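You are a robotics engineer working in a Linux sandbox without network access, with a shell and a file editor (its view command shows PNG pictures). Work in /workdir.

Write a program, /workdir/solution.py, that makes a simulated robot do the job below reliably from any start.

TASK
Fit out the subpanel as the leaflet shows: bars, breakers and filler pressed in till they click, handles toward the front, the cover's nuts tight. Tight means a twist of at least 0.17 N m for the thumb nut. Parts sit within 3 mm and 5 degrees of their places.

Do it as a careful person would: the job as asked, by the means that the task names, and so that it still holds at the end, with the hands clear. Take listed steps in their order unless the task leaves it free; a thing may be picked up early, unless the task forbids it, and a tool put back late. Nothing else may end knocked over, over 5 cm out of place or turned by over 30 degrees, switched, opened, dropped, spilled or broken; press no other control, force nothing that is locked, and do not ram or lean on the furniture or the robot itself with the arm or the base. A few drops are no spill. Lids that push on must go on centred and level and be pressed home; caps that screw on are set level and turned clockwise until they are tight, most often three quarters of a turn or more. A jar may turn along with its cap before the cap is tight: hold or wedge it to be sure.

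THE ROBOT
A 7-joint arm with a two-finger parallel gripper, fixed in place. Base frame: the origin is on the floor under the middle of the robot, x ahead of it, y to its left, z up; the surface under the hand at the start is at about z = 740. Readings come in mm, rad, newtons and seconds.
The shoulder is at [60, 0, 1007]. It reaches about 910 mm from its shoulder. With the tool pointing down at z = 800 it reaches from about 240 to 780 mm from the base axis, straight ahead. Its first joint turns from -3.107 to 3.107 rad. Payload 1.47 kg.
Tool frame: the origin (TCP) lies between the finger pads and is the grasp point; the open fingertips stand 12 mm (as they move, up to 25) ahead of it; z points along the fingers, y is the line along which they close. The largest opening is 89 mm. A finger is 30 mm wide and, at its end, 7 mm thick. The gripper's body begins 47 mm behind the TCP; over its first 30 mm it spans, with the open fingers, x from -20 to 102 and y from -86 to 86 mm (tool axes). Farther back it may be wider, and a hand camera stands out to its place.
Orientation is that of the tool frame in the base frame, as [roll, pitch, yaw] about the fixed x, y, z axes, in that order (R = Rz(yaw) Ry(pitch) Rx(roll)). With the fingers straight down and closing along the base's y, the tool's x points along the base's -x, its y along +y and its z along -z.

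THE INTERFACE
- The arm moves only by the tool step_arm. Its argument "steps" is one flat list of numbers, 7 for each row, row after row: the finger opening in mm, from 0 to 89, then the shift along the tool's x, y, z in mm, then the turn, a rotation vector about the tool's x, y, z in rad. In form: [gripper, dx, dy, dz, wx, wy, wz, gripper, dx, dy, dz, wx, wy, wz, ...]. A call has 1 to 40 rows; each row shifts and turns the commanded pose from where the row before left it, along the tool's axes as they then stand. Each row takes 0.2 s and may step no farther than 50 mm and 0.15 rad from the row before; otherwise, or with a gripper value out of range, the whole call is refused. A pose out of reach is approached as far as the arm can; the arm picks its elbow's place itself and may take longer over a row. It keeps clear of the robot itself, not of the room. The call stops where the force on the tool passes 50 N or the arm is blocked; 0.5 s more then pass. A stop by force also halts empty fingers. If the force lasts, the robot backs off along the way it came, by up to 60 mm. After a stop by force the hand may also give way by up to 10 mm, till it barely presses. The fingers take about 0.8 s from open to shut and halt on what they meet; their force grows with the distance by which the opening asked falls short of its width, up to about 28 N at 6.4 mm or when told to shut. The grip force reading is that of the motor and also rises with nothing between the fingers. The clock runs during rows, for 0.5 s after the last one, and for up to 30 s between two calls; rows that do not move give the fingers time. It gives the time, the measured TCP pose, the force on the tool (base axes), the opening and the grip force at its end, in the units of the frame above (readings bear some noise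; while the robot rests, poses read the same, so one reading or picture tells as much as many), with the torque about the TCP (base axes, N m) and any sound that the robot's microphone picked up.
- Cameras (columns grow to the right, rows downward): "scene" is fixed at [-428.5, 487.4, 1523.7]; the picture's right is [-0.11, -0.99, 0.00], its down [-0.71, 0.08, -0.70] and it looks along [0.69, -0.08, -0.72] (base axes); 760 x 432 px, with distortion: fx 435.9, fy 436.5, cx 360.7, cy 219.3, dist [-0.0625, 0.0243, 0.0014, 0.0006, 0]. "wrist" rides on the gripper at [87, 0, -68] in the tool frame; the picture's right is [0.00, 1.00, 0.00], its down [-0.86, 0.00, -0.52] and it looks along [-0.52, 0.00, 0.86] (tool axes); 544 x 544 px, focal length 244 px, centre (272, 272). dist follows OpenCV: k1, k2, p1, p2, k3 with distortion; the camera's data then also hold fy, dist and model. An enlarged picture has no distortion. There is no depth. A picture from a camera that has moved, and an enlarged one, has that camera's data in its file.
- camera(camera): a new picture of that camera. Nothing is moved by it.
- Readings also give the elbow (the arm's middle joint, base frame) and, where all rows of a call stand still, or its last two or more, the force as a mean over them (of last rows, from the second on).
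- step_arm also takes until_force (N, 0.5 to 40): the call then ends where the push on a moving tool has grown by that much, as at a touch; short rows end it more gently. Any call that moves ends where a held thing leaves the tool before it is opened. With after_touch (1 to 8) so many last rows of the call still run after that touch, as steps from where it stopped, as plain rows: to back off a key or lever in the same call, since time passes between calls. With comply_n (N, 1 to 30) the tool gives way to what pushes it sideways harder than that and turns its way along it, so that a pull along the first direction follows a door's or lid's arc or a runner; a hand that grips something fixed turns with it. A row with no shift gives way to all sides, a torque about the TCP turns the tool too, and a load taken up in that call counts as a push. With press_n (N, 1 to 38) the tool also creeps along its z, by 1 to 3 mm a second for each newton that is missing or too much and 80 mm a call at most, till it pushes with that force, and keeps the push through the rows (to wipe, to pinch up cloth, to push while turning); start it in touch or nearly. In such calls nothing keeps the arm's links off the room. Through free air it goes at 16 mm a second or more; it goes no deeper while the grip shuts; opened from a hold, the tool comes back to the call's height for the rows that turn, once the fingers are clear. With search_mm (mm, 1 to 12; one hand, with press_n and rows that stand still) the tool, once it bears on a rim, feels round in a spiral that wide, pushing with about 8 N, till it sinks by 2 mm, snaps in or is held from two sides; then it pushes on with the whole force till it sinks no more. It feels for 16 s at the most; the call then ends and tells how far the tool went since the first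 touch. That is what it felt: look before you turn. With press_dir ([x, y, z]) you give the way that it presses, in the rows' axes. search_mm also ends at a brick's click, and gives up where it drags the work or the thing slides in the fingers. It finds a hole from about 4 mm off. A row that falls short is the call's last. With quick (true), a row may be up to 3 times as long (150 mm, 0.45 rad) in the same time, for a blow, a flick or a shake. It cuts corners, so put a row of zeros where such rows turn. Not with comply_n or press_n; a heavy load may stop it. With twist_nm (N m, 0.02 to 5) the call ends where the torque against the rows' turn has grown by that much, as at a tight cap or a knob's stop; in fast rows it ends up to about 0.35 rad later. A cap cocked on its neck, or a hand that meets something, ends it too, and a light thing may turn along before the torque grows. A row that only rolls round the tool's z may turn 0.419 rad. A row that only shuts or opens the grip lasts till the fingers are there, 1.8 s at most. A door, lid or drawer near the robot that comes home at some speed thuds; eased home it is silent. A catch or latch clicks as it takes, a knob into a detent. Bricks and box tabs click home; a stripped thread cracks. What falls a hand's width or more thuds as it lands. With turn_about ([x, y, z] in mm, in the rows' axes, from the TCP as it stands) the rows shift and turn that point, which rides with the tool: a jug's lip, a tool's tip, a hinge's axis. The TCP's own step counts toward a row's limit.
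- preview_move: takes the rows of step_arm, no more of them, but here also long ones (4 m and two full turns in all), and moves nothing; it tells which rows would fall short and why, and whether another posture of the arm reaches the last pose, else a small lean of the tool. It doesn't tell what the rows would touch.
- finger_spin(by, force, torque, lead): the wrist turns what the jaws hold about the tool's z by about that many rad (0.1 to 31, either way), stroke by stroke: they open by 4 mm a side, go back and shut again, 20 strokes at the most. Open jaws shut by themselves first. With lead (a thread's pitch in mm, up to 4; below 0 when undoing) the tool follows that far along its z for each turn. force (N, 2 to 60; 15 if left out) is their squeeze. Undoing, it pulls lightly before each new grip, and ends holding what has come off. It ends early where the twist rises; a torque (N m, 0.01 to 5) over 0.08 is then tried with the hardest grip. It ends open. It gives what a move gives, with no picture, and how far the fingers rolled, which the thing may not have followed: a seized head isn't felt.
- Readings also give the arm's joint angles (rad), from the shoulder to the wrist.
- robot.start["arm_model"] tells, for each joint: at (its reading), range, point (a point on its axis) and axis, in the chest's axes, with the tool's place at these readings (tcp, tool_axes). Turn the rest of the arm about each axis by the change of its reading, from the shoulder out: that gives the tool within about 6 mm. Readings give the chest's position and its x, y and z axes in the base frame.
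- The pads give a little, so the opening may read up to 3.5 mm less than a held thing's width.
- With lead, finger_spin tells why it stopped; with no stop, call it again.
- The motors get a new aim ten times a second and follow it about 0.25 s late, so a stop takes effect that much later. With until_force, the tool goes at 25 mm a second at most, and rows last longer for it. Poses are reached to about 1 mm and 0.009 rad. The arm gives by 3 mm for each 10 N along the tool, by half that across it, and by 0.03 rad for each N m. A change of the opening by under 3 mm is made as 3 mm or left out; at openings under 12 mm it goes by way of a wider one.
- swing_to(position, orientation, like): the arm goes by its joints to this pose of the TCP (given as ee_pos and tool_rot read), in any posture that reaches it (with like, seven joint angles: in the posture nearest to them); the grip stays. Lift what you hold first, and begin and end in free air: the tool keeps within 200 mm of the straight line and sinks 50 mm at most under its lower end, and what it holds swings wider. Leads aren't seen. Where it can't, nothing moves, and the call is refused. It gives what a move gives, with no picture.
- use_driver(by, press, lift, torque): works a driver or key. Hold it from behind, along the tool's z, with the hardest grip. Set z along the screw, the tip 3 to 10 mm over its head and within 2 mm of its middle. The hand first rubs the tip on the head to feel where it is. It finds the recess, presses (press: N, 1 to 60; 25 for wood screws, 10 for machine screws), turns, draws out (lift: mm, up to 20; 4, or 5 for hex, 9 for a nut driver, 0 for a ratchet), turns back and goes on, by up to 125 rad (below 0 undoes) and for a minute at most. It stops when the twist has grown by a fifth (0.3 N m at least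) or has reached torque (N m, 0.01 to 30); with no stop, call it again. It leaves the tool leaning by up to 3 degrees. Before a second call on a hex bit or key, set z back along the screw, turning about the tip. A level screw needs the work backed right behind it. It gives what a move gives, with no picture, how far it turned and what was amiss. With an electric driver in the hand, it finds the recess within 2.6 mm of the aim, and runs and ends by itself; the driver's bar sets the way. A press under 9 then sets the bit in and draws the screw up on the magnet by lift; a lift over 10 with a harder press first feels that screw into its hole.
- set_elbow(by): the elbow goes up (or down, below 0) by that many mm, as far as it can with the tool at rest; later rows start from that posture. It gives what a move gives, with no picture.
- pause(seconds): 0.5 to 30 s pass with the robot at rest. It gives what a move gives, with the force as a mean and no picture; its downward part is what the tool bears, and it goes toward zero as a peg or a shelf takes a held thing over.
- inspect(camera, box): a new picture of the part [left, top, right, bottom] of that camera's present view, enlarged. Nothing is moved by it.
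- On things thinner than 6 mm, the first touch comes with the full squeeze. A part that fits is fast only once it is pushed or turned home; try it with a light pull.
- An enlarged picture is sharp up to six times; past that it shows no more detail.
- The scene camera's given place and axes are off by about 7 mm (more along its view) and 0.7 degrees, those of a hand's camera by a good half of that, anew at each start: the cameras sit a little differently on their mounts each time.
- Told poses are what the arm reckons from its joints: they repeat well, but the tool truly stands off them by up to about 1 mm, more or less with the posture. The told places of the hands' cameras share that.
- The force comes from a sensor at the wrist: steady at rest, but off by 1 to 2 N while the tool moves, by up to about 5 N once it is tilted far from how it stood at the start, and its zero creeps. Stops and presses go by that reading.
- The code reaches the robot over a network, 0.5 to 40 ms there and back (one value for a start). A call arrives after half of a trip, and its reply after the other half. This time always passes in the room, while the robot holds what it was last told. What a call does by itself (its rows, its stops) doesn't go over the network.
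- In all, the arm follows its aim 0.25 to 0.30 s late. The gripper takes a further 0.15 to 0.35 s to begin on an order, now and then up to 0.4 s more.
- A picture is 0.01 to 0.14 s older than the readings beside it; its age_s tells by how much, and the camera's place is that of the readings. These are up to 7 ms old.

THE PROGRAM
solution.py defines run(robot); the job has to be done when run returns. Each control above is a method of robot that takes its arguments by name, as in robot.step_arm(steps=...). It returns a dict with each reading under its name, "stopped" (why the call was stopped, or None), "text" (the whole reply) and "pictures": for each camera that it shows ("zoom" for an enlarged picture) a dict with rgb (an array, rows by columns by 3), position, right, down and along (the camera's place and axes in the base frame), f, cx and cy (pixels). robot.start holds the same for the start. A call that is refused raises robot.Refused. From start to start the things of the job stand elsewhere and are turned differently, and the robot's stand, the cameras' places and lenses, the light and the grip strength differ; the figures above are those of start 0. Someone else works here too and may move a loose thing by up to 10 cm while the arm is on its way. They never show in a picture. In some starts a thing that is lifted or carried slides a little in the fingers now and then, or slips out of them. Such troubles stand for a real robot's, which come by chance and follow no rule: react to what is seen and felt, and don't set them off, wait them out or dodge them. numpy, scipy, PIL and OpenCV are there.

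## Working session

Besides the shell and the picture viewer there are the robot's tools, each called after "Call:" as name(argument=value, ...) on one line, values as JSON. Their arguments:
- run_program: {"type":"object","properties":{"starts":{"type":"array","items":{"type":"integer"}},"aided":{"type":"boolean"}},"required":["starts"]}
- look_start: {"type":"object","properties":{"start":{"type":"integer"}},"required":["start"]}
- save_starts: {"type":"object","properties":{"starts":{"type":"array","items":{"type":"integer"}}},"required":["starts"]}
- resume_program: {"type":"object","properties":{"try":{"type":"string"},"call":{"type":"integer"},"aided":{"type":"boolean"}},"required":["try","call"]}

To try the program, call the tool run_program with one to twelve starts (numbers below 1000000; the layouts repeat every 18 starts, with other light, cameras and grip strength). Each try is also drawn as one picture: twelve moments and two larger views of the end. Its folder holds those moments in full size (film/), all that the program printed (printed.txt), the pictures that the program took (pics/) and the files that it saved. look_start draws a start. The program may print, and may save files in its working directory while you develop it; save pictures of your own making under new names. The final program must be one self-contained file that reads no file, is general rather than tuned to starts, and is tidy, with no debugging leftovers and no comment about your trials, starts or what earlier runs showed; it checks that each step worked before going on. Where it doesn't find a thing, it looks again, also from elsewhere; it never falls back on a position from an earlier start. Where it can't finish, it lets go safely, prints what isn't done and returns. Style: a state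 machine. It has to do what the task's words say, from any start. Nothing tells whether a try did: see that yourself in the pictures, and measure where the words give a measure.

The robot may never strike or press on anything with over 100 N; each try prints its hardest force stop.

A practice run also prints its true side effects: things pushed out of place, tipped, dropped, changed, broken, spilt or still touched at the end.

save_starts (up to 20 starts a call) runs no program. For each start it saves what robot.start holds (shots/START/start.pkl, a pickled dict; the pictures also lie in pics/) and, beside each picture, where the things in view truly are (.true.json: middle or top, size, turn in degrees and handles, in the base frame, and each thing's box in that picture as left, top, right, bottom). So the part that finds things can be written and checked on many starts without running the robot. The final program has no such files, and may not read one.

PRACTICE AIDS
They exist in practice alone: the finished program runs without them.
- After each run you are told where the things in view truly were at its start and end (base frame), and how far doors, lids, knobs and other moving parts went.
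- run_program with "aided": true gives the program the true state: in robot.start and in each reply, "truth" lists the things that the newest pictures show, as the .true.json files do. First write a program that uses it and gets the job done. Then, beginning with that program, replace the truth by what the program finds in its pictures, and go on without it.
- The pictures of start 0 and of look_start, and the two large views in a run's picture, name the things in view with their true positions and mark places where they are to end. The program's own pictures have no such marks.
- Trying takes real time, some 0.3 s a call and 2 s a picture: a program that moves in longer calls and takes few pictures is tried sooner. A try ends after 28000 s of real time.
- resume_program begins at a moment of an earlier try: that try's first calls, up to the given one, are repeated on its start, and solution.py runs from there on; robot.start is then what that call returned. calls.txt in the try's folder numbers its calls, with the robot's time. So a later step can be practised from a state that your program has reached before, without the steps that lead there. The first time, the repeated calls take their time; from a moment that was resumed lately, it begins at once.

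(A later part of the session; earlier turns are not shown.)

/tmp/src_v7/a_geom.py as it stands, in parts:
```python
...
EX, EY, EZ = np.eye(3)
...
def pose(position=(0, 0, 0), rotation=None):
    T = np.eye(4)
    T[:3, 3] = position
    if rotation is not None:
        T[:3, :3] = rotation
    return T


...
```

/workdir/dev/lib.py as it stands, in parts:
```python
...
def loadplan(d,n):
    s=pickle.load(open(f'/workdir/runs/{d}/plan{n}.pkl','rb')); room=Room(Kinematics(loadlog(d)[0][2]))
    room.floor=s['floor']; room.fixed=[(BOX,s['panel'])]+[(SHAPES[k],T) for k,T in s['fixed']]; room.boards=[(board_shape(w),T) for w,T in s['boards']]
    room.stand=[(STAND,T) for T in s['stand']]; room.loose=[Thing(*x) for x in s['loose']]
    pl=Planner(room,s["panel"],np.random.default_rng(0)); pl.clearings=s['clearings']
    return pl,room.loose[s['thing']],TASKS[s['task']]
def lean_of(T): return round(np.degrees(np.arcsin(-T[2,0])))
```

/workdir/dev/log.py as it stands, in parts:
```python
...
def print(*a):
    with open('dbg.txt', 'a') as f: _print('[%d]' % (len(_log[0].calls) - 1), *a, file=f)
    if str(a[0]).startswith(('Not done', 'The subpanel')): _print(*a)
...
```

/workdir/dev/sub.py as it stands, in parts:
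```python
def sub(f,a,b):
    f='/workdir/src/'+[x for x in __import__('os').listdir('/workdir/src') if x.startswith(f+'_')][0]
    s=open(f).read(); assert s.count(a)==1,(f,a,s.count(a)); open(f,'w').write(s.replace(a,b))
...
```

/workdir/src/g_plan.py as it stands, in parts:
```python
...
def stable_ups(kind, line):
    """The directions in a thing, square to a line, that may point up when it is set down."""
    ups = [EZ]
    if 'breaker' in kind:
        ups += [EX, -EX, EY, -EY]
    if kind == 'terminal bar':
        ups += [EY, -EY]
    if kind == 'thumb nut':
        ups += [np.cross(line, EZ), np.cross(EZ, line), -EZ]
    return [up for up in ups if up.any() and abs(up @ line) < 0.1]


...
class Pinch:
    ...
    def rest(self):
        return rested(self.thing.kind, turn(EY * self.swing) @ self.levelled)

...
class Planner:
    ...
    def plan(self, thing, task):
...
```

View /tmp/m.png

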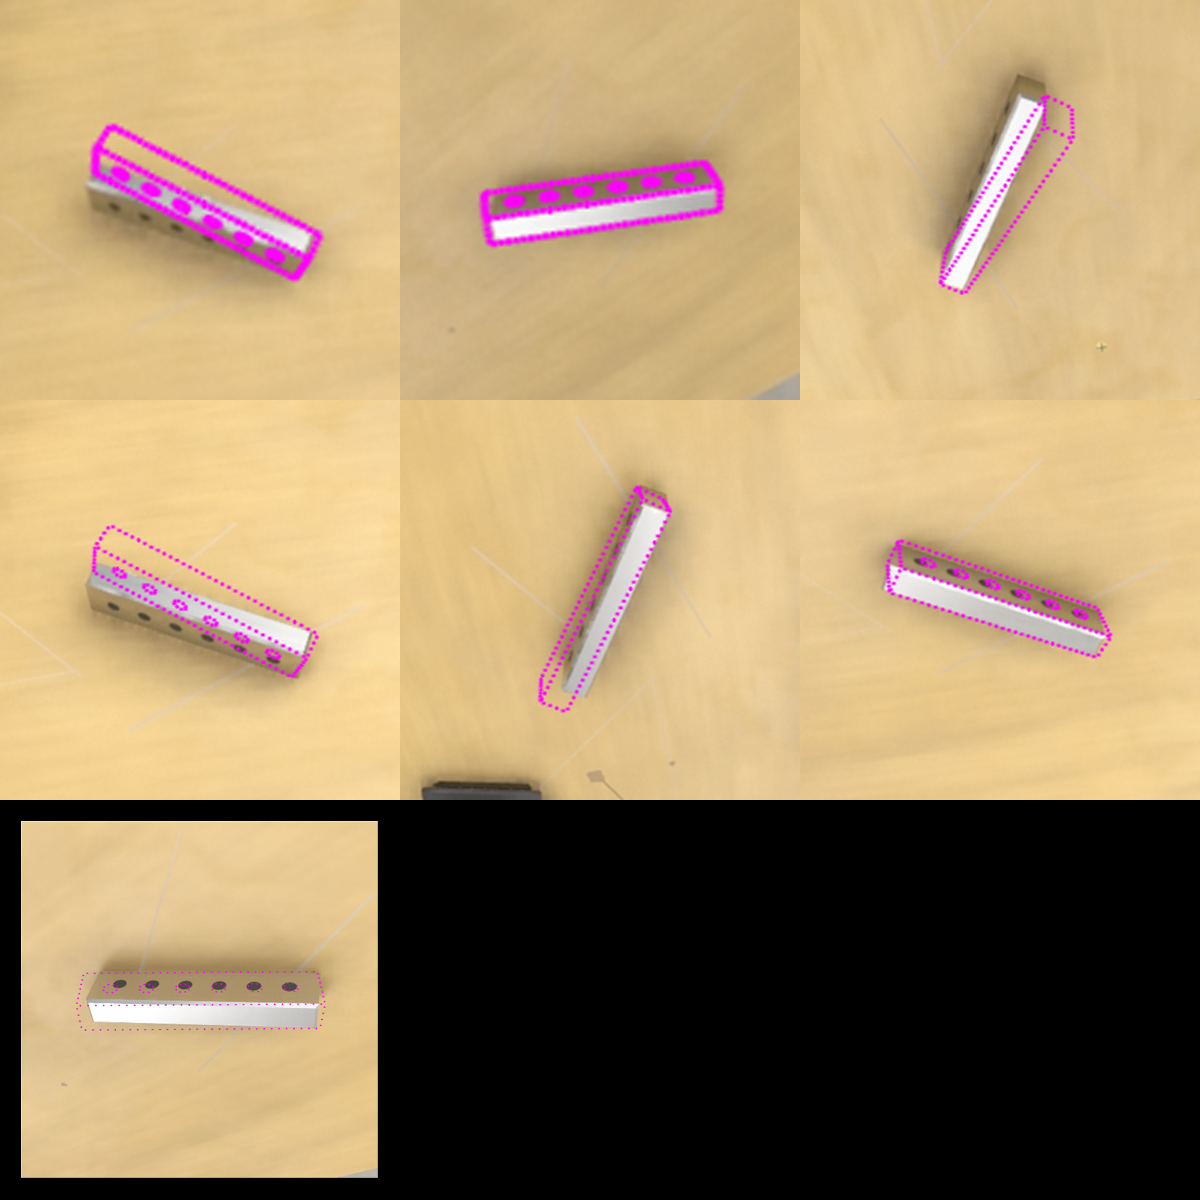

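```bash
cd /workdir; cat > /tmp/ed.py <<'EOF'
exec(open('/workdir/dev/sub.py').read())
sub('g','''        ups += [EY, -EY]
    if kind == 'thumb nut':''','''        ups += [EY, -EY, -EZ]
    if kind == 'thumb nut':''')
EOF
python /tmp/ed.py
cat > /tmp/t.py <<'EOF'
exec(open('/workdir/dev/lib.py').read())
for d,n in (('031_start40',157),('031_start40',292),('031_start40',407),('031_start40',321)):
    pl,th,task=loadplan(d,n); m=pl.plan(th,task)
    print(n,th.pose[2,:3],m.rest[2,:3],m.goal[2,:3],round(m.width),lean_of(m.hand),lean_of(m.goal@m.hold))
EOF
python /tmp/t.py; cat src/a_geom.py src/b_models.py
```

```text
157 [-0.168  0.273 -0.947] [-0.  0. -1.] [-0.  0. -1.] 10 10 0
292 [-0.  0. -1.] [ 0.  1. -0.] [ 0.     0.835 -0.55 ] 80 -50 7
407 [-0.076 -0.994 -0.076] [ 0. -1.  0.] [ 0. -1.  0.] 18 11 7
321 [ 0.  1. -0.] [ 0. -0.  1.] [-0.     0.278  0.961] 80 15 -59
"""Fits out the kitchen subpanel as its leaflet shows.

The hand's camera finds the box and the parts by fitting their shapes to its pictures. A state
machine then takes the parts in the leaflet's order: it looks at a part, stands it up or brings
it within reach if need be, takes it, and presses it in till it clicks (or, for a nut, runs it
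down till it is tight). It looks at each fitted part before it goes on. After a slip or a miss
it looks over the bench anew, and seeks what is missing.

Lengths are in mm, angles in rad; a pose is a 4 x 4 matrix. The panel frame has its origin on
the bench under the middle of the box, x along the slots from 1 to 8, y to the back, z up.
"""
import itertools
from collections import Counter
from dataclasses import dataclass, replace
from functools import cached_property, lru_cache

import cv2
import numpy as np
from scipy import ndimage
from scipy.optimize import least_squares
from scipy.spatial import ConvexHull
from scipy.spatial.transform import Rotation

# ---------------------------------------------------------------- poses

EX, EY, EZ = np.eye(3)
DEG = np.pi / 180


def pose(position=(0, 0, 0), rotation=None):
    T = np.eye(4)
    T[:3, 3] = position
    if rotation is not None:
        T[:3, :3] = rotation
    return T


def shift(x=0.0, y=0.0, z=0.0):
    return pose((x, y, z))


def turn(vector):
    return pose(rotation=cv2.Rodrigues(np.asarray(vector, float))[0])


def flat(x, y, z, yaw):
    return shift(x, y, z) @ turn(EZ * yaw)


def inverse(T):
    return pose(-T[:3, :3].T @ T[:3, 3], T[:3, :3].T)


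def apply(T, points):
    return np.asarray(points, float) @ T[:3, :3].T + T[:3, 3]


def twist(six):
    """The pose made of a shift and a rotation vector."""
    return shift(*six[:3]) @ turn(six[3:])


def rotation_vector(T):
    return Rotation.from_matrix(T[:3, :3]).as_rotvec()


def unit(vector):
    return np.asarray(vector, float) / np.linalg.norm(vector)


def heading(vector):
    return np.arctan2(vector[1], vector[0])


def level(angle):
    return np.array([np.cos(angle), np.sin(angle), 0.0])


def leaning(side, lean=0.0):
    """The hand with its camera toward the level vector side; lean > 0 tips the camera down."""
    z = -EZ * np.cos(lean) - side * np.sin(lean)
    x = side * np.cos(lean) - EZ * np.sin(lean)
    return pose(rotation=np.c_[x, np.cross(z, x), z])


def way_up(across):
    """The steepest direction that is square to another."""
    return unit(EZ - across * across[2])


def moved(T, vector):
    return shift(*vector) @ T


def ramp(x, zero, one):
    return np.clip((x - zero) / (one - zero), 0, 1)


# ---------------------------------------------------------------- shapes

class Piece:
    """A convex solid, given by its corners."""

    def __init__(self, corners, paint=None):
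        self.corners = np.asarray(corners, float)
        self.paint = paint
        self.hull = ConvexHull(self.corners)
        self.planes = np.unique(self.hull.equations.round(5), axis=0)
        self.low, self.high = self.corners.min(0), self.corners.max(0)

    def edges(self):
        """Each sharp edge, as its two ends and the normals of its two faces."""
        hull = self.hull
        for i, (face, others) in enumerate(zip(hull.simplices, hull.neighbors)):
            for k, j in enumerate(others):
                normals = hull.equations[[i, j], :3]
                if i < j and normals[0] @ normals[1] < 0.999:
                    yield (*self.corners[np.delete(face, k)], *normals)

    def hides(self, eye, points):
        """Whether the solid lies between the eye and each point."""
        start = self.planes[:, :3] @ eye + self.planes[:, 3] + 0.12
        slope = (points - eye) @ self.planes[:, :3].T
        t = -start / np.where(np.abs(slope) < 1e-9, 1e-9, slope)
        enter = np.where(slope < 0, t, 0).max(1)
        leave = np.where(slope >= 0, t, 1).min(1)
        return np.maximum(enter, 0) < np.minimum(leave, 1)

    def distance(self, points):
        """A lower bound of each point's distance; below 0 inside."""
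        faces = (points @ self.planes[:, :3].T + self.planes[:, 3]).max(1)
        beyond = np.maximum(np.maximum(self.low - points, points - self.high), 0)
        return np.where(faces > 0, np.maximum(faces, np.linalg.norm(beyond, axis=1)), faces)


def block(xs, ys, zs, paint=None):
    return Piece(list(itertools.product(xs, ys, zs)), paint)


def prism(xs, profile, paint=None):
    """A profile in y and z, drawn out along x."""
    return Piece([(x, y, z) for x in xs for y, z in profile], paint)


def circle(centre, radius, normal=EZ, n=12):
    a = unit(np.cross(normal, EY if abs(normal[1]) < 0.9 else EX))
    angles = np.arange(n) * 2 * np.pi / n
    return centre + radius * (np.outer(np.cos(angles), a) + np.outer(np.sin(angles), np.cross(normal, a)))


def rectangle(xs, ys, z):
    return np.array([(xs[0], ys[0], z), (xs[1], ys[0], z), (xs[1], ys[1], z), (xs[0], ys[1], z)], float)


def both(a):
    return (-a, a)


@dataclass
class Mark:
    """A flat, convex patch on a surface: a label, a hole, a screw's head."""
    outline: np.ndarray
    normal: np.ndarray
    paint: str = None
    weight: float = 1.0


TONES = {'black': -1, 'white': 1, 'light': 1}


class Shape:
    """Solid pieces and marks, with sample points along the edges that a camera can make out.

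    Pieces without a paint only hide things and stand in the way."""

    def __init__(self, pieces, marks=(), step=2.5):
        self.pieces, self.marks = pieces, marks
        self.corners = np.vstack([p.corners for p in pieces])
        self.low, self.high = self.corners.min(0), self.corners.max(0)
        self.middle, self.radius = (self.low + self.high) / 2, np.linalg.norm(self.high - self.low) / 2
        lines = [(a, b, left, right, left + right, 1.0, p.paint, True)
                 for p in pieces if p.paint for a, b, left, right in p.edges() if np.linalg.norm(b - a) > 2.5]
        lines += [(a, b, m.normal, m.normal, (a + b) / 2 - m.outline.mean(0), m.weight, m.paint, False)
                  for m in marks for a, b in zip(m.outline, np.roll(m.outline, 1, 0))]
        rows = []
        for a, b, left, right, outward, weight, paint, solid in lines:
            n = max(1, round(np.linalg.norm(b - a) / step))
            rows += [np.r_[a + (b - a) * (i + 0.5) / n, unit(b - a), left, right, unit(outward),
                           weight, TONES.get(paint, 0), solid] for i in range(n)]
        rows = np.array(rows).reshape(-1, 18)
        self.points, self.tangents, self.left, self.right, self.outward = np.split(rows[:, :15], 5, axis=1)
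        self.weights, self.tones, self.solid = rows[:, 15], rows[:, 16], rows[:, 17] > 0

    def hides(self, eye, points):
        hidden = np.zeros(len(points), bool)
        for piece in self.pieces:
            hidden |= piece.hides(eye, points)
        return hidden

    def distance(self, points):
        return np.min([piece.distance(points) for piece in self.pieces], axis=0)

    @cached_property
    def swatches(self):
        """For each paint, points well within the faces that show it, and the normals there."""
        faces = [(mark.paint, mark.outline, mark.normal) for mark in self.marks]
        faces += [(piece.paint, piece.corners[np.abs(piece.corners @ plane[:3] + plane[3]) < 0.01], plane[:3])
                  for piece in self.pieces for plane in piece.planes]
        found = {}
        for paint, face, normal in faces:
            if paint and np.sort(np.ptp(face, axis=0))[1] > 3:
                offsets = face - face.mean(0)
                points = face.mean(0) + 0.8 * (offsets - np.clip(offsets, -4, 4))
                found.setdefault(paint, []).append(np.c_[points, np.tile(normal, (len(face), 1))])
        return {paint: np.split(np.vstack(rows), 2, axis=1) for paint, rows in found.items()}

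    @cached_property
    def sparse(self):
        """The numbers of a few edge samples that aren't buried, and some inner points, from the middle."""
        beside = self.points + self.outward + (self.left + self.right) / 2
        free = np.flatnonzero((self.distance(beside) > 0.2) & self.solid)
        body = self.pieces[0].corners
        inner = body.mean(0) + 0.7 * (body[::len(body) // 12 + 1] - body.mean(0))
        return free[np.linspace(0, len(free) - 1, 64).astype(int)], np.vstack([inner, body.mean(0)]) - self.middle

    @cached_property
    def hulls(self):
        """The pieces' corners as one array, and the normals of all their faces."""
        most = max(len(piece.corners) for piece in self.pieces)
        normals = np.vstack([piece.planes[:, :3] for piece in self.pieces])
        normals *= np.sign(normals @ (0.31, 0.57, 0.76))[:, None]
        return (np.array([np.resize(piece.corners, (most, 3)) for piece in self.pieces]),
                np.unique(normals.round(4), axis=0))


def gap(one, other, way=EZ, far=0.0):
    """A lower bound of the distance between two solids (shape, pose), while the first one goes so far that way."""
    (a, A), (b, B) = one, other
    apart = apply(B, b.middle) - apply(A, a.middle)
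    rough = np.linalg.norm(apart - way * np.clip(apart @ way, 0, far)) - a.radius - b.radius
    if rough > 25:
        return rough
    edges = np.cross(np.vstack([A[:3, :3].T, way])[:, None], np.vstack([B[:3, :3].T, way])).reshape(-1, 3)
    lengths = np.linalg.norm(edges, axis=1)
    axes = np.vstack([a.hulls[1] @ A[:3, :3].T, b.hulls[1] @ B[:3, :3].T, edges[lengths > 0.01]])
    axes /= np.linalg.norm(axes, axis=1)[:, None]
    first, second = apply(A, a.hulls[0]) @ axes.T, apply(B, b.hulls[0]) @ axes.T
    low, high = first.min(1) + far * np.minimum(axes @ way, 0), first.max(1) + far * np.maximum(axes @ way, 0)
    return np.maximum(low[:, None] - second.max(1), second.min(1) - high[:, None]).max(2).min()


def lowest(shape, T):
    return apply(T, shape.corners)[:, 2].min()

# ---------------------------------------------------------------- the things of the job

BENCH_Z = 740.0
SLOT_PITCH, SLOT_Y, PAN_Z, SEAT_Z = 25.4, 26.5, 21.0, 22.0
HOLDER_X, HOLDER_Y = 55.0, -60.0
STUD_X, STUD_Y, STUD_Z, RIM_Z = 124.0, -10.0, 83.0, 70.0
SHOULDER_Z, NOSE_Z, NOSE_LENGTH, BREAKER_LENGTH = 45.5, 57.8, 42.0, 74.0
HANDLE_Y, COVER_STAND, SCREW_PITCH, THREAD_PITCH = -36.0, 18.0, 12.0, 1.0


def slot_x(number):
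    return (number - 4.5) * SLOT_PITCH


def breaker_shape(poles, body, handle, button=None):
    """Origin under the middle of the foot; the handle sits toward -y."""
    half = poles * SLOT_PITCH / 2 - 0.35
    end, nose = BREAKER_LENGTH / 2, NOSE_LENGTH / 2
    grip = 5.5 if poles == 1 else 20.0
    pieces = [
        prism(both(half), [(s * y, z) for s in both(1)
                           for y, z in ((end - 1.5, 0), (end, 1.5), (end, SHOULDER_Z))], body),
        prism(both(half), [(s * y, z) for s in both(1)
                           for y, z in ((nose, SHOULDER_Z), (nose, NOSE_Z - 1.2), (nose - 1.2, NOSE_Z))], body),
        block(both(grip - 0.3), (-14.3, -7.7), (NOSE_Z, 67.0), handle)]
    if button:
        pieces.append(block(both(5.8), (8.3, 15.9), (NOSE_Z, NOSE_Z + 1.6), button))
    xs = (np.arange(poles) - (poles - 1) / 2) * SLOT_PITCH
    marks = [Mark(circle((x, -29.5, SHOULDER_Z + 0.5), 3.7), EZ) for x in xs]
    marks += [Mark(rectangle((x - 2, x + 2), both(end - 1.5), -0.1), -EZ) for x in xs]
    marks += [Mark(circle((s * half, y, z), 2.0, s * EX, 8), s * EX, None, 0.7)
              for s in both(1) for y, z in ((-28.5, 17.7), (28.5, 38.0))]
    return Shape(pieces, marks)


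def bar_shape():
    xs = (np.arange(6) - 2.5) * SCREW_PITCH
    marks = [Mark(circle((x, s * 5, 9), 2.5, s * EY, 8), s * EY, 'black', 1.5) for x in xs for s in both(1)]
    marks += [Mark(circle((x, 0, 18.4), 3.4, EZ, 8), EZ) for x in xs]
    return Shape([block(both(40), both(5), (0, 17.8), 'metal')], marks)


def nut_shape():
    head, boss = (Piece(np.vstack([circle((0, 0, z), radius, n=n) for z in zs]), paint)
                  for radius, zs, n, paint in ((12.0, (4.2, 14.3), 16, 'black'), (7.6, (0, 4.2), 12, 'metal')))
    return Shape([head, boss], [Mark(circle((0, 0, z), 3.0), s * EZ, None, 1.5) for s, z in ((1, 14.4), (-1, -0.1))])


def filler_shape():
    return Shape([block(both(12), both(26), (5, 7.3), 'black'), block(both(11.5), both(21.5), (0, 5), 'black'),
                  block(both(3), both(14), (7.3, 19.6), 'black')], step=2.0)


def cover_shape():
    """Origin under the middle of the sheet."""
    pieces = [block(both(144), both(99), (0, 2), 'grey'),
              block(both(35), (HANDLE_Y - 4, HANDLE_Y + 4), (2, 21.5), 'black')]
    marks = [Mark(rectangle(both(102.2), (4.5, 48.4), 2), EZ),
             Mark(rectangle(both(101.8), (56, 68.7), 2), EZ, 'white'),
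             Mark(rectangle(both(50), (-87.3, -57.3), 2), EZ, 'yellow')]
    marks += [Mark(circle((x, STUD_Y, 2), 3.5), EZ, None) for x in both(STUD_X)]
    return Shape(pieces, marks, step=5.0)


def box_shape():
    pieces = [block(both(155), both(109), (0, 12)), block(both(140), both(94), (12, 15)),
              block(both(107.5), (-16, 69), (15, PAN_Z), 'black'),
              block(both(107.5), (-16, -12), (PAN_Z, 35)), block(both(107.5), (65, 69), (PAN_Z, 35))]
    marks = [Mark(rectangle(both(101.6), (-31, -18.7), 15), EZ, 'white', 2.0),
             Mark(rectangle(both(137.7), both(91.9), 69.3), EZ, 'black', 0.7)]
    for s in both(1):
        bracket = (s * 112, s * 138), (STUD_Y - 11.9, STUD_Y + 11.9)
        pieces += [block((s * 138, s * 140), both(94), (15, 69.2)),
                   block(both(140), (s * 92, s * 94), (15, 69.2)),
                   block(*bracket, (66.5, 68.4)),
                   block((s * STUD_X - 3, s * STUD_X + 3), (STUD_Y - 3, STUD_Y + 3), (68.4, STUD_Z)),
                   block((s * 11.5, s * 98.5), (HOLDER_Y - 8.7, HOLDER_Y + 8.7), (15, PAN_Z), 'black')]
        pieces += [block((s * x, s * (x + 17)), (HOLDER_Y - 8, HOLDER_Y + 8), (PAN_Z, 29)) for x in (12, 81)]
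        marks.append(Mark(rectangle(*bracket, 68.4), EZ, 'light', 2.0))
    pieces += [block(slot_x(n) + np.array(both(1)), ys, (PAN_Z, 31))
               for n in range(1, 9) for ys in ((-5, 7.5), (34, 55))]
    return Shape(pieces, marks, step=4.0)


def board_shape(width):
    """Room for a leaning board; origin at the left end of its bottom edge."""
    return Shape([prism((-10, width + 10), [(-4, 0), (-4, 14), (165, 275), (400, 275), (400, 0)])])


SHAPES = {
    'double breaker': breaker_shape(2, 'black', 'red'),
    'single breaker': breaker_shape(1, 'black', 'blue'),
    'arc fault breaker': breaker_shape(1, 'grey', 'black', 'green'),
    'ground fault breaker': breaker_shape(1, 'white', 'black', 'yellow'),
    'terminal bar': bar_shape(),
    'thumb nut': nut_shape(),
    'filler plate': filler_shape(),
    'panel cover': cover_shape(),
}
BOX = box_shape()
STAND = Shape([block(both(165), both(120), (0, COVER_STAND))])

# ---------------------------------------------------------------- the hand

OPEN = 89.0
CAMERA_PITCH = 0.5435
CAMERA = shift(86.5, 0.0, -67.5) @ turn(-EY * CAMERA_PITCH) @ turn(EZ * np.pi / 2)


def tip_reach(opening):
    """How far the fingertips stand ahead of the TCP; the fingers swing on 55 mm links."""
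    return float(np.sqrt(55 ** 2 - (opening / 2 - 9) ** 2) - 29.5)


@lru_cache(maxsize=None)
def finger_shape(opening):
    """The pad, its rib, the inner link and the bent outer link of each finger."""
    y, z = opening / 2, tip_reach(opening)
    swing = np.arcsin((y - 9) / 55)
    bend = [(35 + r * np.sin(swing + a), r * np.cos(swing + a) - 90.5) for r, a in ((58, 0.38), (56, 0.5))]
    links = ([(y + 4, z - 38), (y + 15, z - 38), (y + 33, z - 58), (35, -90), (min(y + 3, 13), -72), (y + 3, z - 48)],
             [(y + 26, z - 54), (y + 33, z - 58), *bend, (42, -92)])
    pieces = []
    for s in both(1):
        pieces += [block(both(15), (s * y, s * (y + 7)), (z - 38, z)),
                   block(both(9), (s * (y + 6), s * (y + 13.5)), (z - 40, z - 7))]
        pieces += [prism(both(x), [(s * a, b) for a, b in link]) for x, link in zip((13, 6.5), links)]
    return Shape(pieces)


PALM = Shape([
    Piece([(s * x, t * y, z) for s in both(1) for t in both(1)
           for x, y, z in ((19, 48, -47), (38, 52, -120), (40, 44, -150))]),
    block((-66, -25), both(22), (-130, -82)),
    Piece([(x, y, z) for y in both(24) for x, z in ((72, -72), (101, -53), (116, -80), (86, -100))]),
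    Piece([(x, y, z) for y in both(8) for x, z in ((35, -128), (35, -108), (90, -95), (85, -80))]),
])
```

```bash
cd /workdir; cat src/e_scene.py
```

```text
# ---------------------------------------------------------------- finding the parts

@dataclass(eq=False)
class Thing:
    kind: str
    pose: np.ndarray

    @property
    def shape(self):
        return SHAPES[self.kind]

    @property
    def solid(self):
        return self.shape, self.pose

    @property
    def middle(self):
        return apply(self.pose, self.shape.middle)

    @property
    def upright(self):
        return turns(self.pose[2, 2]) == 0

    def rests_at(self, height):
        """Whether the thing lies squarely on a level surface at this height."""
        return np.abs(self.pose[2, :3]).max() > 0.9999 and abs(lowest(*self.solid) - height) < 3.5


def turns(cosine):
    """How many quarter turns it takes to stand a thing up, by the cosine of its tilt."""
    return int(round(1 - cosine))


def rested(kind, rotation, height=0.0):
    """The pose of a thing so turned, with its middle over the origin and its lowest point at height."""
    middle = apply(rotation, SHAPES[kind].middle)
    return moved(rotation, (-middle[0], -middle[1], height - lowest(SHAPES[kind], rotation)))


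def rests(kind):
    """The ways in which a thing lies, leaving out its twins."""
    if kind == 'panel cover':
        return [rested(kind, np.eye(4), height) for height in (COVER_STAND, 0)]
    tips = [np.zeros(3)]
    if 'breaker' in kind:
        tips += [EY * np.pi / 2]
    if kind == 'terminal bar':
        tips += [EX * np.pi / 2]
    return [rested(kind, turn(tip)) for tip in tips]


def family(kind):
    """The kinds that have the same shape as this one."""
    return [other for other, shape in SHAPES.items() if np.allclose(shape.high, SHAPES[kind].high)]


def twins(thing):
    """The thing, and the same thing the other way round, which fills the same room."""
    if thing.kind in ('thumb nut', 'filler plate'):
        return [thing]
    middle = thing.shape.pieces[0].corners.mean(0)
    half_turn = shift(*middle) @ turn((EY if thing.kind == 'terminal bar' else EZ) * np.pi) @ shift(*-middle)
    return [thing, Thing(thing.kind, thing.pose @ half_turn)]


def near(middle, solids, distance):
    """The solids whose surface may come within a distance of a point."""
    return [(shape, T) for shape, T in solids
            if shape.distance(apply(inverse(T), middle)[None])[0] < distance]


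def glimpses(thing, points, normals, views, others):
    """For each view, how well it shows each of some points on a thing, and their colours."""
    for view in views:
        sight = apply(inverse(thing.pose), view.camera[:3, 3]) - points
        distance = np.linalg.norm(sight, axis=1)
        weights = np.maximum((sight * normals).sum(1) / distance - 0.2, 0) * view.f / distance
        weights[weights > 0] *= view.shows(*thing.solid, points[weights > 0], others)
        colours = sample(view.colours, view.project(apply(thing.pose, points))[None])[0]
        colours[:, 0] += SHADE * (1 - normals @ thing.pose[2, :3])
        yield weights, colours


def paint_match(thing, views, others):
    """How well the thing's paints show where they should, from 0 to 1."""
    scores = []
    for paint, (points, normals) in thing.shape.swatches.items():
        total, weight = 0.5, 2.0
        for weights, colours in glimpses(thing, points, normals, views, others):
            total, weight = total + weights @ PAINTS[paint](*colours.T), weight + weights.sum()
        scores.append(total / weight)
    return float(np.mean(scores))


def screw_match(bar, views, others):
    """How well a bar's top shows the even beat of its screws, from 0 to 1."""
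    xs = np.arange(-35.5, 36)
    points = np.array([(x, y, 18.2) for x in xs for y in both(1.5)])
    wave = np.exp(2j * np.pi * points[:, 0] / SCREW_PITCH)
    total, weight = 0.01, 0.02
    for weights, colours in glimpses(bar, points, np.tile(EZ, (len(points), 1)), views, others):
        if np.mean(weights > 0) > 0.9:
            ripple = colours - ndimage.uniform_filter1d(colours, 24, axis=0)
            beat = np.linalg.norm(wave @ ripple) / len(wave)
            total, weight = total + weights.mean() * ramp(beat, 0.01, 0.035), weight + weights.mean()
    return total / weight


def likeness(thing, views, others):
    return (screw_match if thing.kind == 'terminal bar' else paint_match)(thing, views, others)


def identify(guess, kinds, views, others, reach=5.0):
    """Which of some kinds fills the room of a guess, and which way round; with its edges' fit."""
    others = near(guess.middle, others, 130)
    for reach in (reach, 2.5):
        options = [twin for kind in kinds for twin in twins(Thing(kind, guess.pose))]
        guess = max(options, key=lambda thing: likeness(thing, views, others))
        guess.pose, fit = fit_resting(*guess.solid, views, others, reach)
    return guess, fit


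def confirmed(thing, fit, views, others):
    """Whether the views bear out that the thing is there."""
    paint = paint_match(thing, views, near(thing.middle, others, 130))
    return fit.support > 0.55 or (fit.support > 0.28 and fit.support * paint > 0.165)


def has_gone(thing, views, others):
    """Whether the views have the thing's place in sight, but not the thing."""
    fit = fit_resting(*thing.solid, views, near(thing.middle, others, 130), 4.0)[1]
    if fit.support < 0.33: print('   other', thing.kind, round(fit.support, 2), round(fit.seen))  #dbg
    return fit.seen > 25 and fit.support < 0.2


def surroundings(thing, margin=12):
    """Points round a thing, for a picture of it."""
    shape = thing.shape
    return apply(thing.pose, list(itertools.product(*zip(shape.low - margin, shape.high + margin))))


class BenchMap:
    """Where some views show bare bench, as a raster in the panel frame."""

    CELL, XS, YS = 2.5, (-620, 720), (-330, 340)

    def __init__(self, panel, views):
        self.panel, self.views = panel, views
        self.local = plan_grid(np.eye(4), self.XS, self.YS, self.CELL)
        self.bare = self.bare_at(3.0)

    def bare_at(self, height):
        """How freely the views see the bench through each cell of a level plane."""
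        pixels = [view.project(apply(self.panel, self.local + EZ * height)) for view in self.views]
        seen = np.array([sample(np.float32(~view.hand_mask(6)), p) > 0.99 for view, p in zip(self.views, pixels)])
        wood = np.array([sample(view.wood, p) for view, p in zip(self.views, pixels)]) * seen
        return np.float32(0.65 * wood.max(0) + 0.35 * wood.sum(0) / np.maximum(seen.sum(0), 1))

    def footprint(self, shape, T):
        """The cells under a shape at T."""
        cells = np.zeros(self.bare.shape, np.uint8)
        for piece in shape.pieces:
            corners = (apply(inverse(self.panel) @ T, piece.corners)[:, :2] - (self.XS[0], self.YS[0])) / self.CELL
            cv2.fillConvexPoly(cells, cv2.convexHull(np.int32(corners * 8)), 1, shift=3)
        return cells > 0

    def matches(self, shape, rest, most=12):
        """Poses at which the shape's footprint is covered and has bare bench round it."""
        half = int(shape.radius / self.CELL) + 4
        best, yaws = np.full(self.bare.shape, -1.0), np.zeros(self.bare.shape)
        padded = np.pad(self.bare_at(apply(rest, shape.pieces[0].corners)[:, 2].max()), half)
        for yaw in np.arange(0, 360, 6) * DEG:
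            inside = np.zeros((2 * half + 1,) * 2, np.uint8)
            for piece in shape.pieces:
                corners = apply(turn(EZ * yaw) @ rest, piece.corners)[:, :2] / self.CELL + half
                cv2.fillConvexPoly(inside, cv2.convexHull(np.int32(np.round(corners * 8))), 1, shift=3)
            ring = cv2.dilate(inside, np.ones((5, 5), np.uint8)) - inside
            inside = cv2.erode(inside, cv2.getStructuringElement(cv2.MORPH_CROSS, (3, 3)))
            score = cv2.matchTemplate(padded, np.float32(ring / ring.sum() - inside / inside.sum()), cv2.TM_CCORR)
            yaws[score > best] = yaw
            best = np.maximum(best, score)
        rows, columns = np.nonzero((best == ndimage.maximum_filter(best, 9)) & (best > 0.4))
        return [(best[i], self.panel @ flat(*self.local[i], yaws[i]) @ rest)
                for i in sorted(zip(rows, columns), key=lambda i: -best[i])[:most]]

    def bench(self, solids):
        """The cells of the bench, and those that some solids account for."""
        known = np.any([ndimage.binary_dilation(self.footprint(*solid), iterations=4) for solid in solids], axis=0)
        return ndimage.binary_closing((self.bare > 0.6) | known, np.ones((3, 3)), iterations=6), known

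    def depths(self, cells):
        """How far each cell lies within a region."""
        return cv2.distanceTransform(np.uint8(np.pad(cells, 1)), cv2.DIST_L2, 3)[1:-1, 1:-1] * self.CELL

    def clearings(self, solids):
        """Points of the bench, each with its distance from what is neither bare nor a solid, and from the edge."""
        bench = self.bench(solids)[0]
        widths, inland = self.depths(bench & ~self.leftovers(solids)), self.depths(ndimage.binary_fill_holes(bench))
        return (apply(self.panel, self.local[::6, ::6].reshape(-1, 3)),
                widths[::6, ::6].ravel(), inland[::6, ::6].ravel())

    def leftovers(self, solids):
        """The cells of the bench that are neither bare nor accounted for."""
        bench, known = self.bench(solids)
        return ndimage.binary_opening(ndimage.binary_fill_holes(bench) & ~known & (self.bare < 0.4), np.ones((3, 3)))

    def oddities(self, solids):
        """The middle of each patch of leftovers."""
        labels, count = ndimage.label(self.leftovers(solids))
        return [apply(self.panel, self.local[labels == label].mean(0)) for label in range(1, count + 1)]

    def boards(self):
        """The boards that lean behind the work, each as a wedge that is sure to hold it."""
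        x, y = self.local[..., 0], self.local[..., 1]
        covered = ndimage.binary_fill_holes((self.bare < 0.5) & (y > 118) & (y < 290))
        labels, count = ndimage.label(ndimage.binary_opening(covered, np.ones((7, 7))))
        wedges = []
        for cells in (labels == label for label in range(1, count + 1)):
            columns = np.flatnonzero(cells[(y[:, 0] > 235) & (y[:, 0] < 260)].any(0))
            if len(columns) * self.CELL < 120:
                continue
            front = np.c_[x[0, columns], y[cells[:, columns].argmax(0), 0]]
            lines = [np.polyfit(*front[[i, i + len(front) // 3]].T, 1) for i in range(0, len(front) // 2, 3)]
            slope, height = max(lines, key=lambda line: (abs(np.polyval(line, front[:, 0]) - front[:, 1]) < 4).sum())
            if abs(slope) < 0.5:
                left, right = front[[0, -1], 0]
                wedges.append((board_shape((right - left) * np.hypot(1, slope)),
                               self.panel @ flat(left, height + slope * left, 0, np.arctan(slope))))
        return wedges


def silhouette_gain(solid, views, explained):
    """How much more than bare bench the shape would account for in the views, in mm^2."""
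    gain = 0.0
    for view, done in zip(views, explained):
        fresh = (view.draw(view.blank(), solid[1], solid[0]) > 0) & (done == 0)
        distance = apply(inverse(view.camera), solid[1][:3, 3])[2]
        gain += (1 - 2 * view.wood[fresh]).sum() * (distance / view.f) ** 2
    return gain


def find_things(bench, wanted, fixed):
    """As many of the wanted kinds as the map's views show, among fixed solids."""
    wanted, found, views = list(wanted), [], bench.views
    explained = [np.uint8(view.hand_mask()) for view in views]
    for view, done in zip(views, explained):
        for shape, T in fixed:
            view.draw(done, T, shape)
    guesses = [(Thing(kind, T), score) for kind in dict.fromkeys(family(kind)[0] for kind in wanted)
               for rest in rests(kind) for score, T in bench.matches(SHAPES[kind], rest)]
    guesses.sort(key=lambda guess: -guess[1] ** 2 * silhouette_gain(guess[0].solid, views, explained))
    taken = np.any([bench.footprint(*solid) for solid in fixed], axis=0)
    for guess, _ in guesses:
        if not set(family(guess.kind)) & set(wanted) or taken[bench.footprint(*guess.solid)].mean() > 0.25:
            continue
        closest = sorted(views, key=lambda view: np.linalg.norm(view.camera[:3, 3] - guess.middle))[:5]
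        others = fixed + [thing.solid for thing in found]
        thing, fit = identify(guess, family(guess.kind), closest, others, 10 if guess.kind == 'panel cover' else 5)
        if thing.kind in wanted and confirmed(thing, fit, closest, others):
            found.append(thing)
            wanted.remove(thing.kind)
            taken |= bench.footprint(*thing.solid)
    return found
```

```bash
cd /workdir; cp -r src /tmp/src_v8; cat > final.sh <<'EOF'
#!/bin/bash
cd /workdir; cat src/[a-y]_*.py | grep -v '#dbg' | sed 's/^\(# -\{60,\}.*\)$/\n\n\1/' | python -c "
import re,sys
sys.stdout.write(re.sub(r'\n{4,}', '\n\n\n', sys.stdin.read()))" > solution.py; python -m py_compile solution.py && wc -l solution.py
EOF
chmod +x final.sh; ./final.sh; awk 'length>120' solution.py | wc -l; grep -n "dbg\|_dump\|SEEN\|TIGHT\b\|open(\|pickle\|truth\|start0\|trial" solution.py; grep -n "print(" solution.py; grep -n -B4 "^class Planner" solution.py; python -m pyflakes solution.py 2>&1 | head; python - <<'EOF'
import ast,builtins,symtable
src=open('/workdir/solution.py').read()
ns={}; exec(compile(src,'s','exec'),ns)
def walk(t):
    for s in t.get_symbols():
        if s.is_global() and s.is_referenced() and s.get_name() not in ns and not hasattr(builtins,s.get_name()): print('undefined',s.get_name(),t.get_name())
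        if t.get_type()=='function' and s.is_local() and s.is_assigned() and not s.is_referenced() and s.get_name()!='_' and not any(c.lookup(s.get_name()).is_free() for c in t.get_children() if s.get_name() in c.get_identifiers()): print('unused',s.get_name(),t.get_name())
    for c in t.get_children(): walk(c)
walk(symtable.symtable(src,'s','exec'))
EOF
md5sum solution.py
```

```text
2338 solution.py
0
1102:    def footprint(self, shape, T):
1131:        known = np.any([ndimage.binary_dilation(self.footprint(*solid), iterations=4) for solid in solids], axis=0)
1195:    taken = np.any([bench.footprint(*solid) for solid in fixed], axis=0)
1197:        if not set(family(guess.kind)) & set(wanted) or taken[bench.footprint(*guess.solid)].mean() > 0.25:
1205:            taken |= bench.footprint(*thing.solid)
1854:                print(f'Setback in {state.__name__}: {setback}')
2282:        print(f'Done: {self.todo.pop(0).name}')
2327:            print(f'Setback in letting go: {setback}')
2334:        print('Not done: ' + ', '.join(undone) if undone else 'The subpanel is fitted out.')
1619-            yield Pinch(thing, face, np.ptp(depths), middle, pose(rotation=[side, line, up]),
1620-                        -np.arctan2(u @ side, u @ up))
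1621-
1622-
1623:class Planner:
python3.13: No module named pyflakes
undefined s top
undefined t top
undefined x top
undefined y top
undefined z top
unused left __init__
unused right __init__
unused outward __init__
unused weight __init__
unused paint __init__
unused solid __init__
unused most hulls
unused end breaker_shape
unused nose breaker_shape
unused radius genexpr
unused n genexpr
unused swing finger_shape
unused a straight
unused b straight
unused labels oddities
unused found edges
unused angle edges
unused shut grip_spare
unused offset grips
unused shape genexpr
unused T genexpr
unused frame examine
unused aside survey
unused across study
unused distance study
unused height carry
754b5cb37579141a6b065366ae3a814f  solution.py
```

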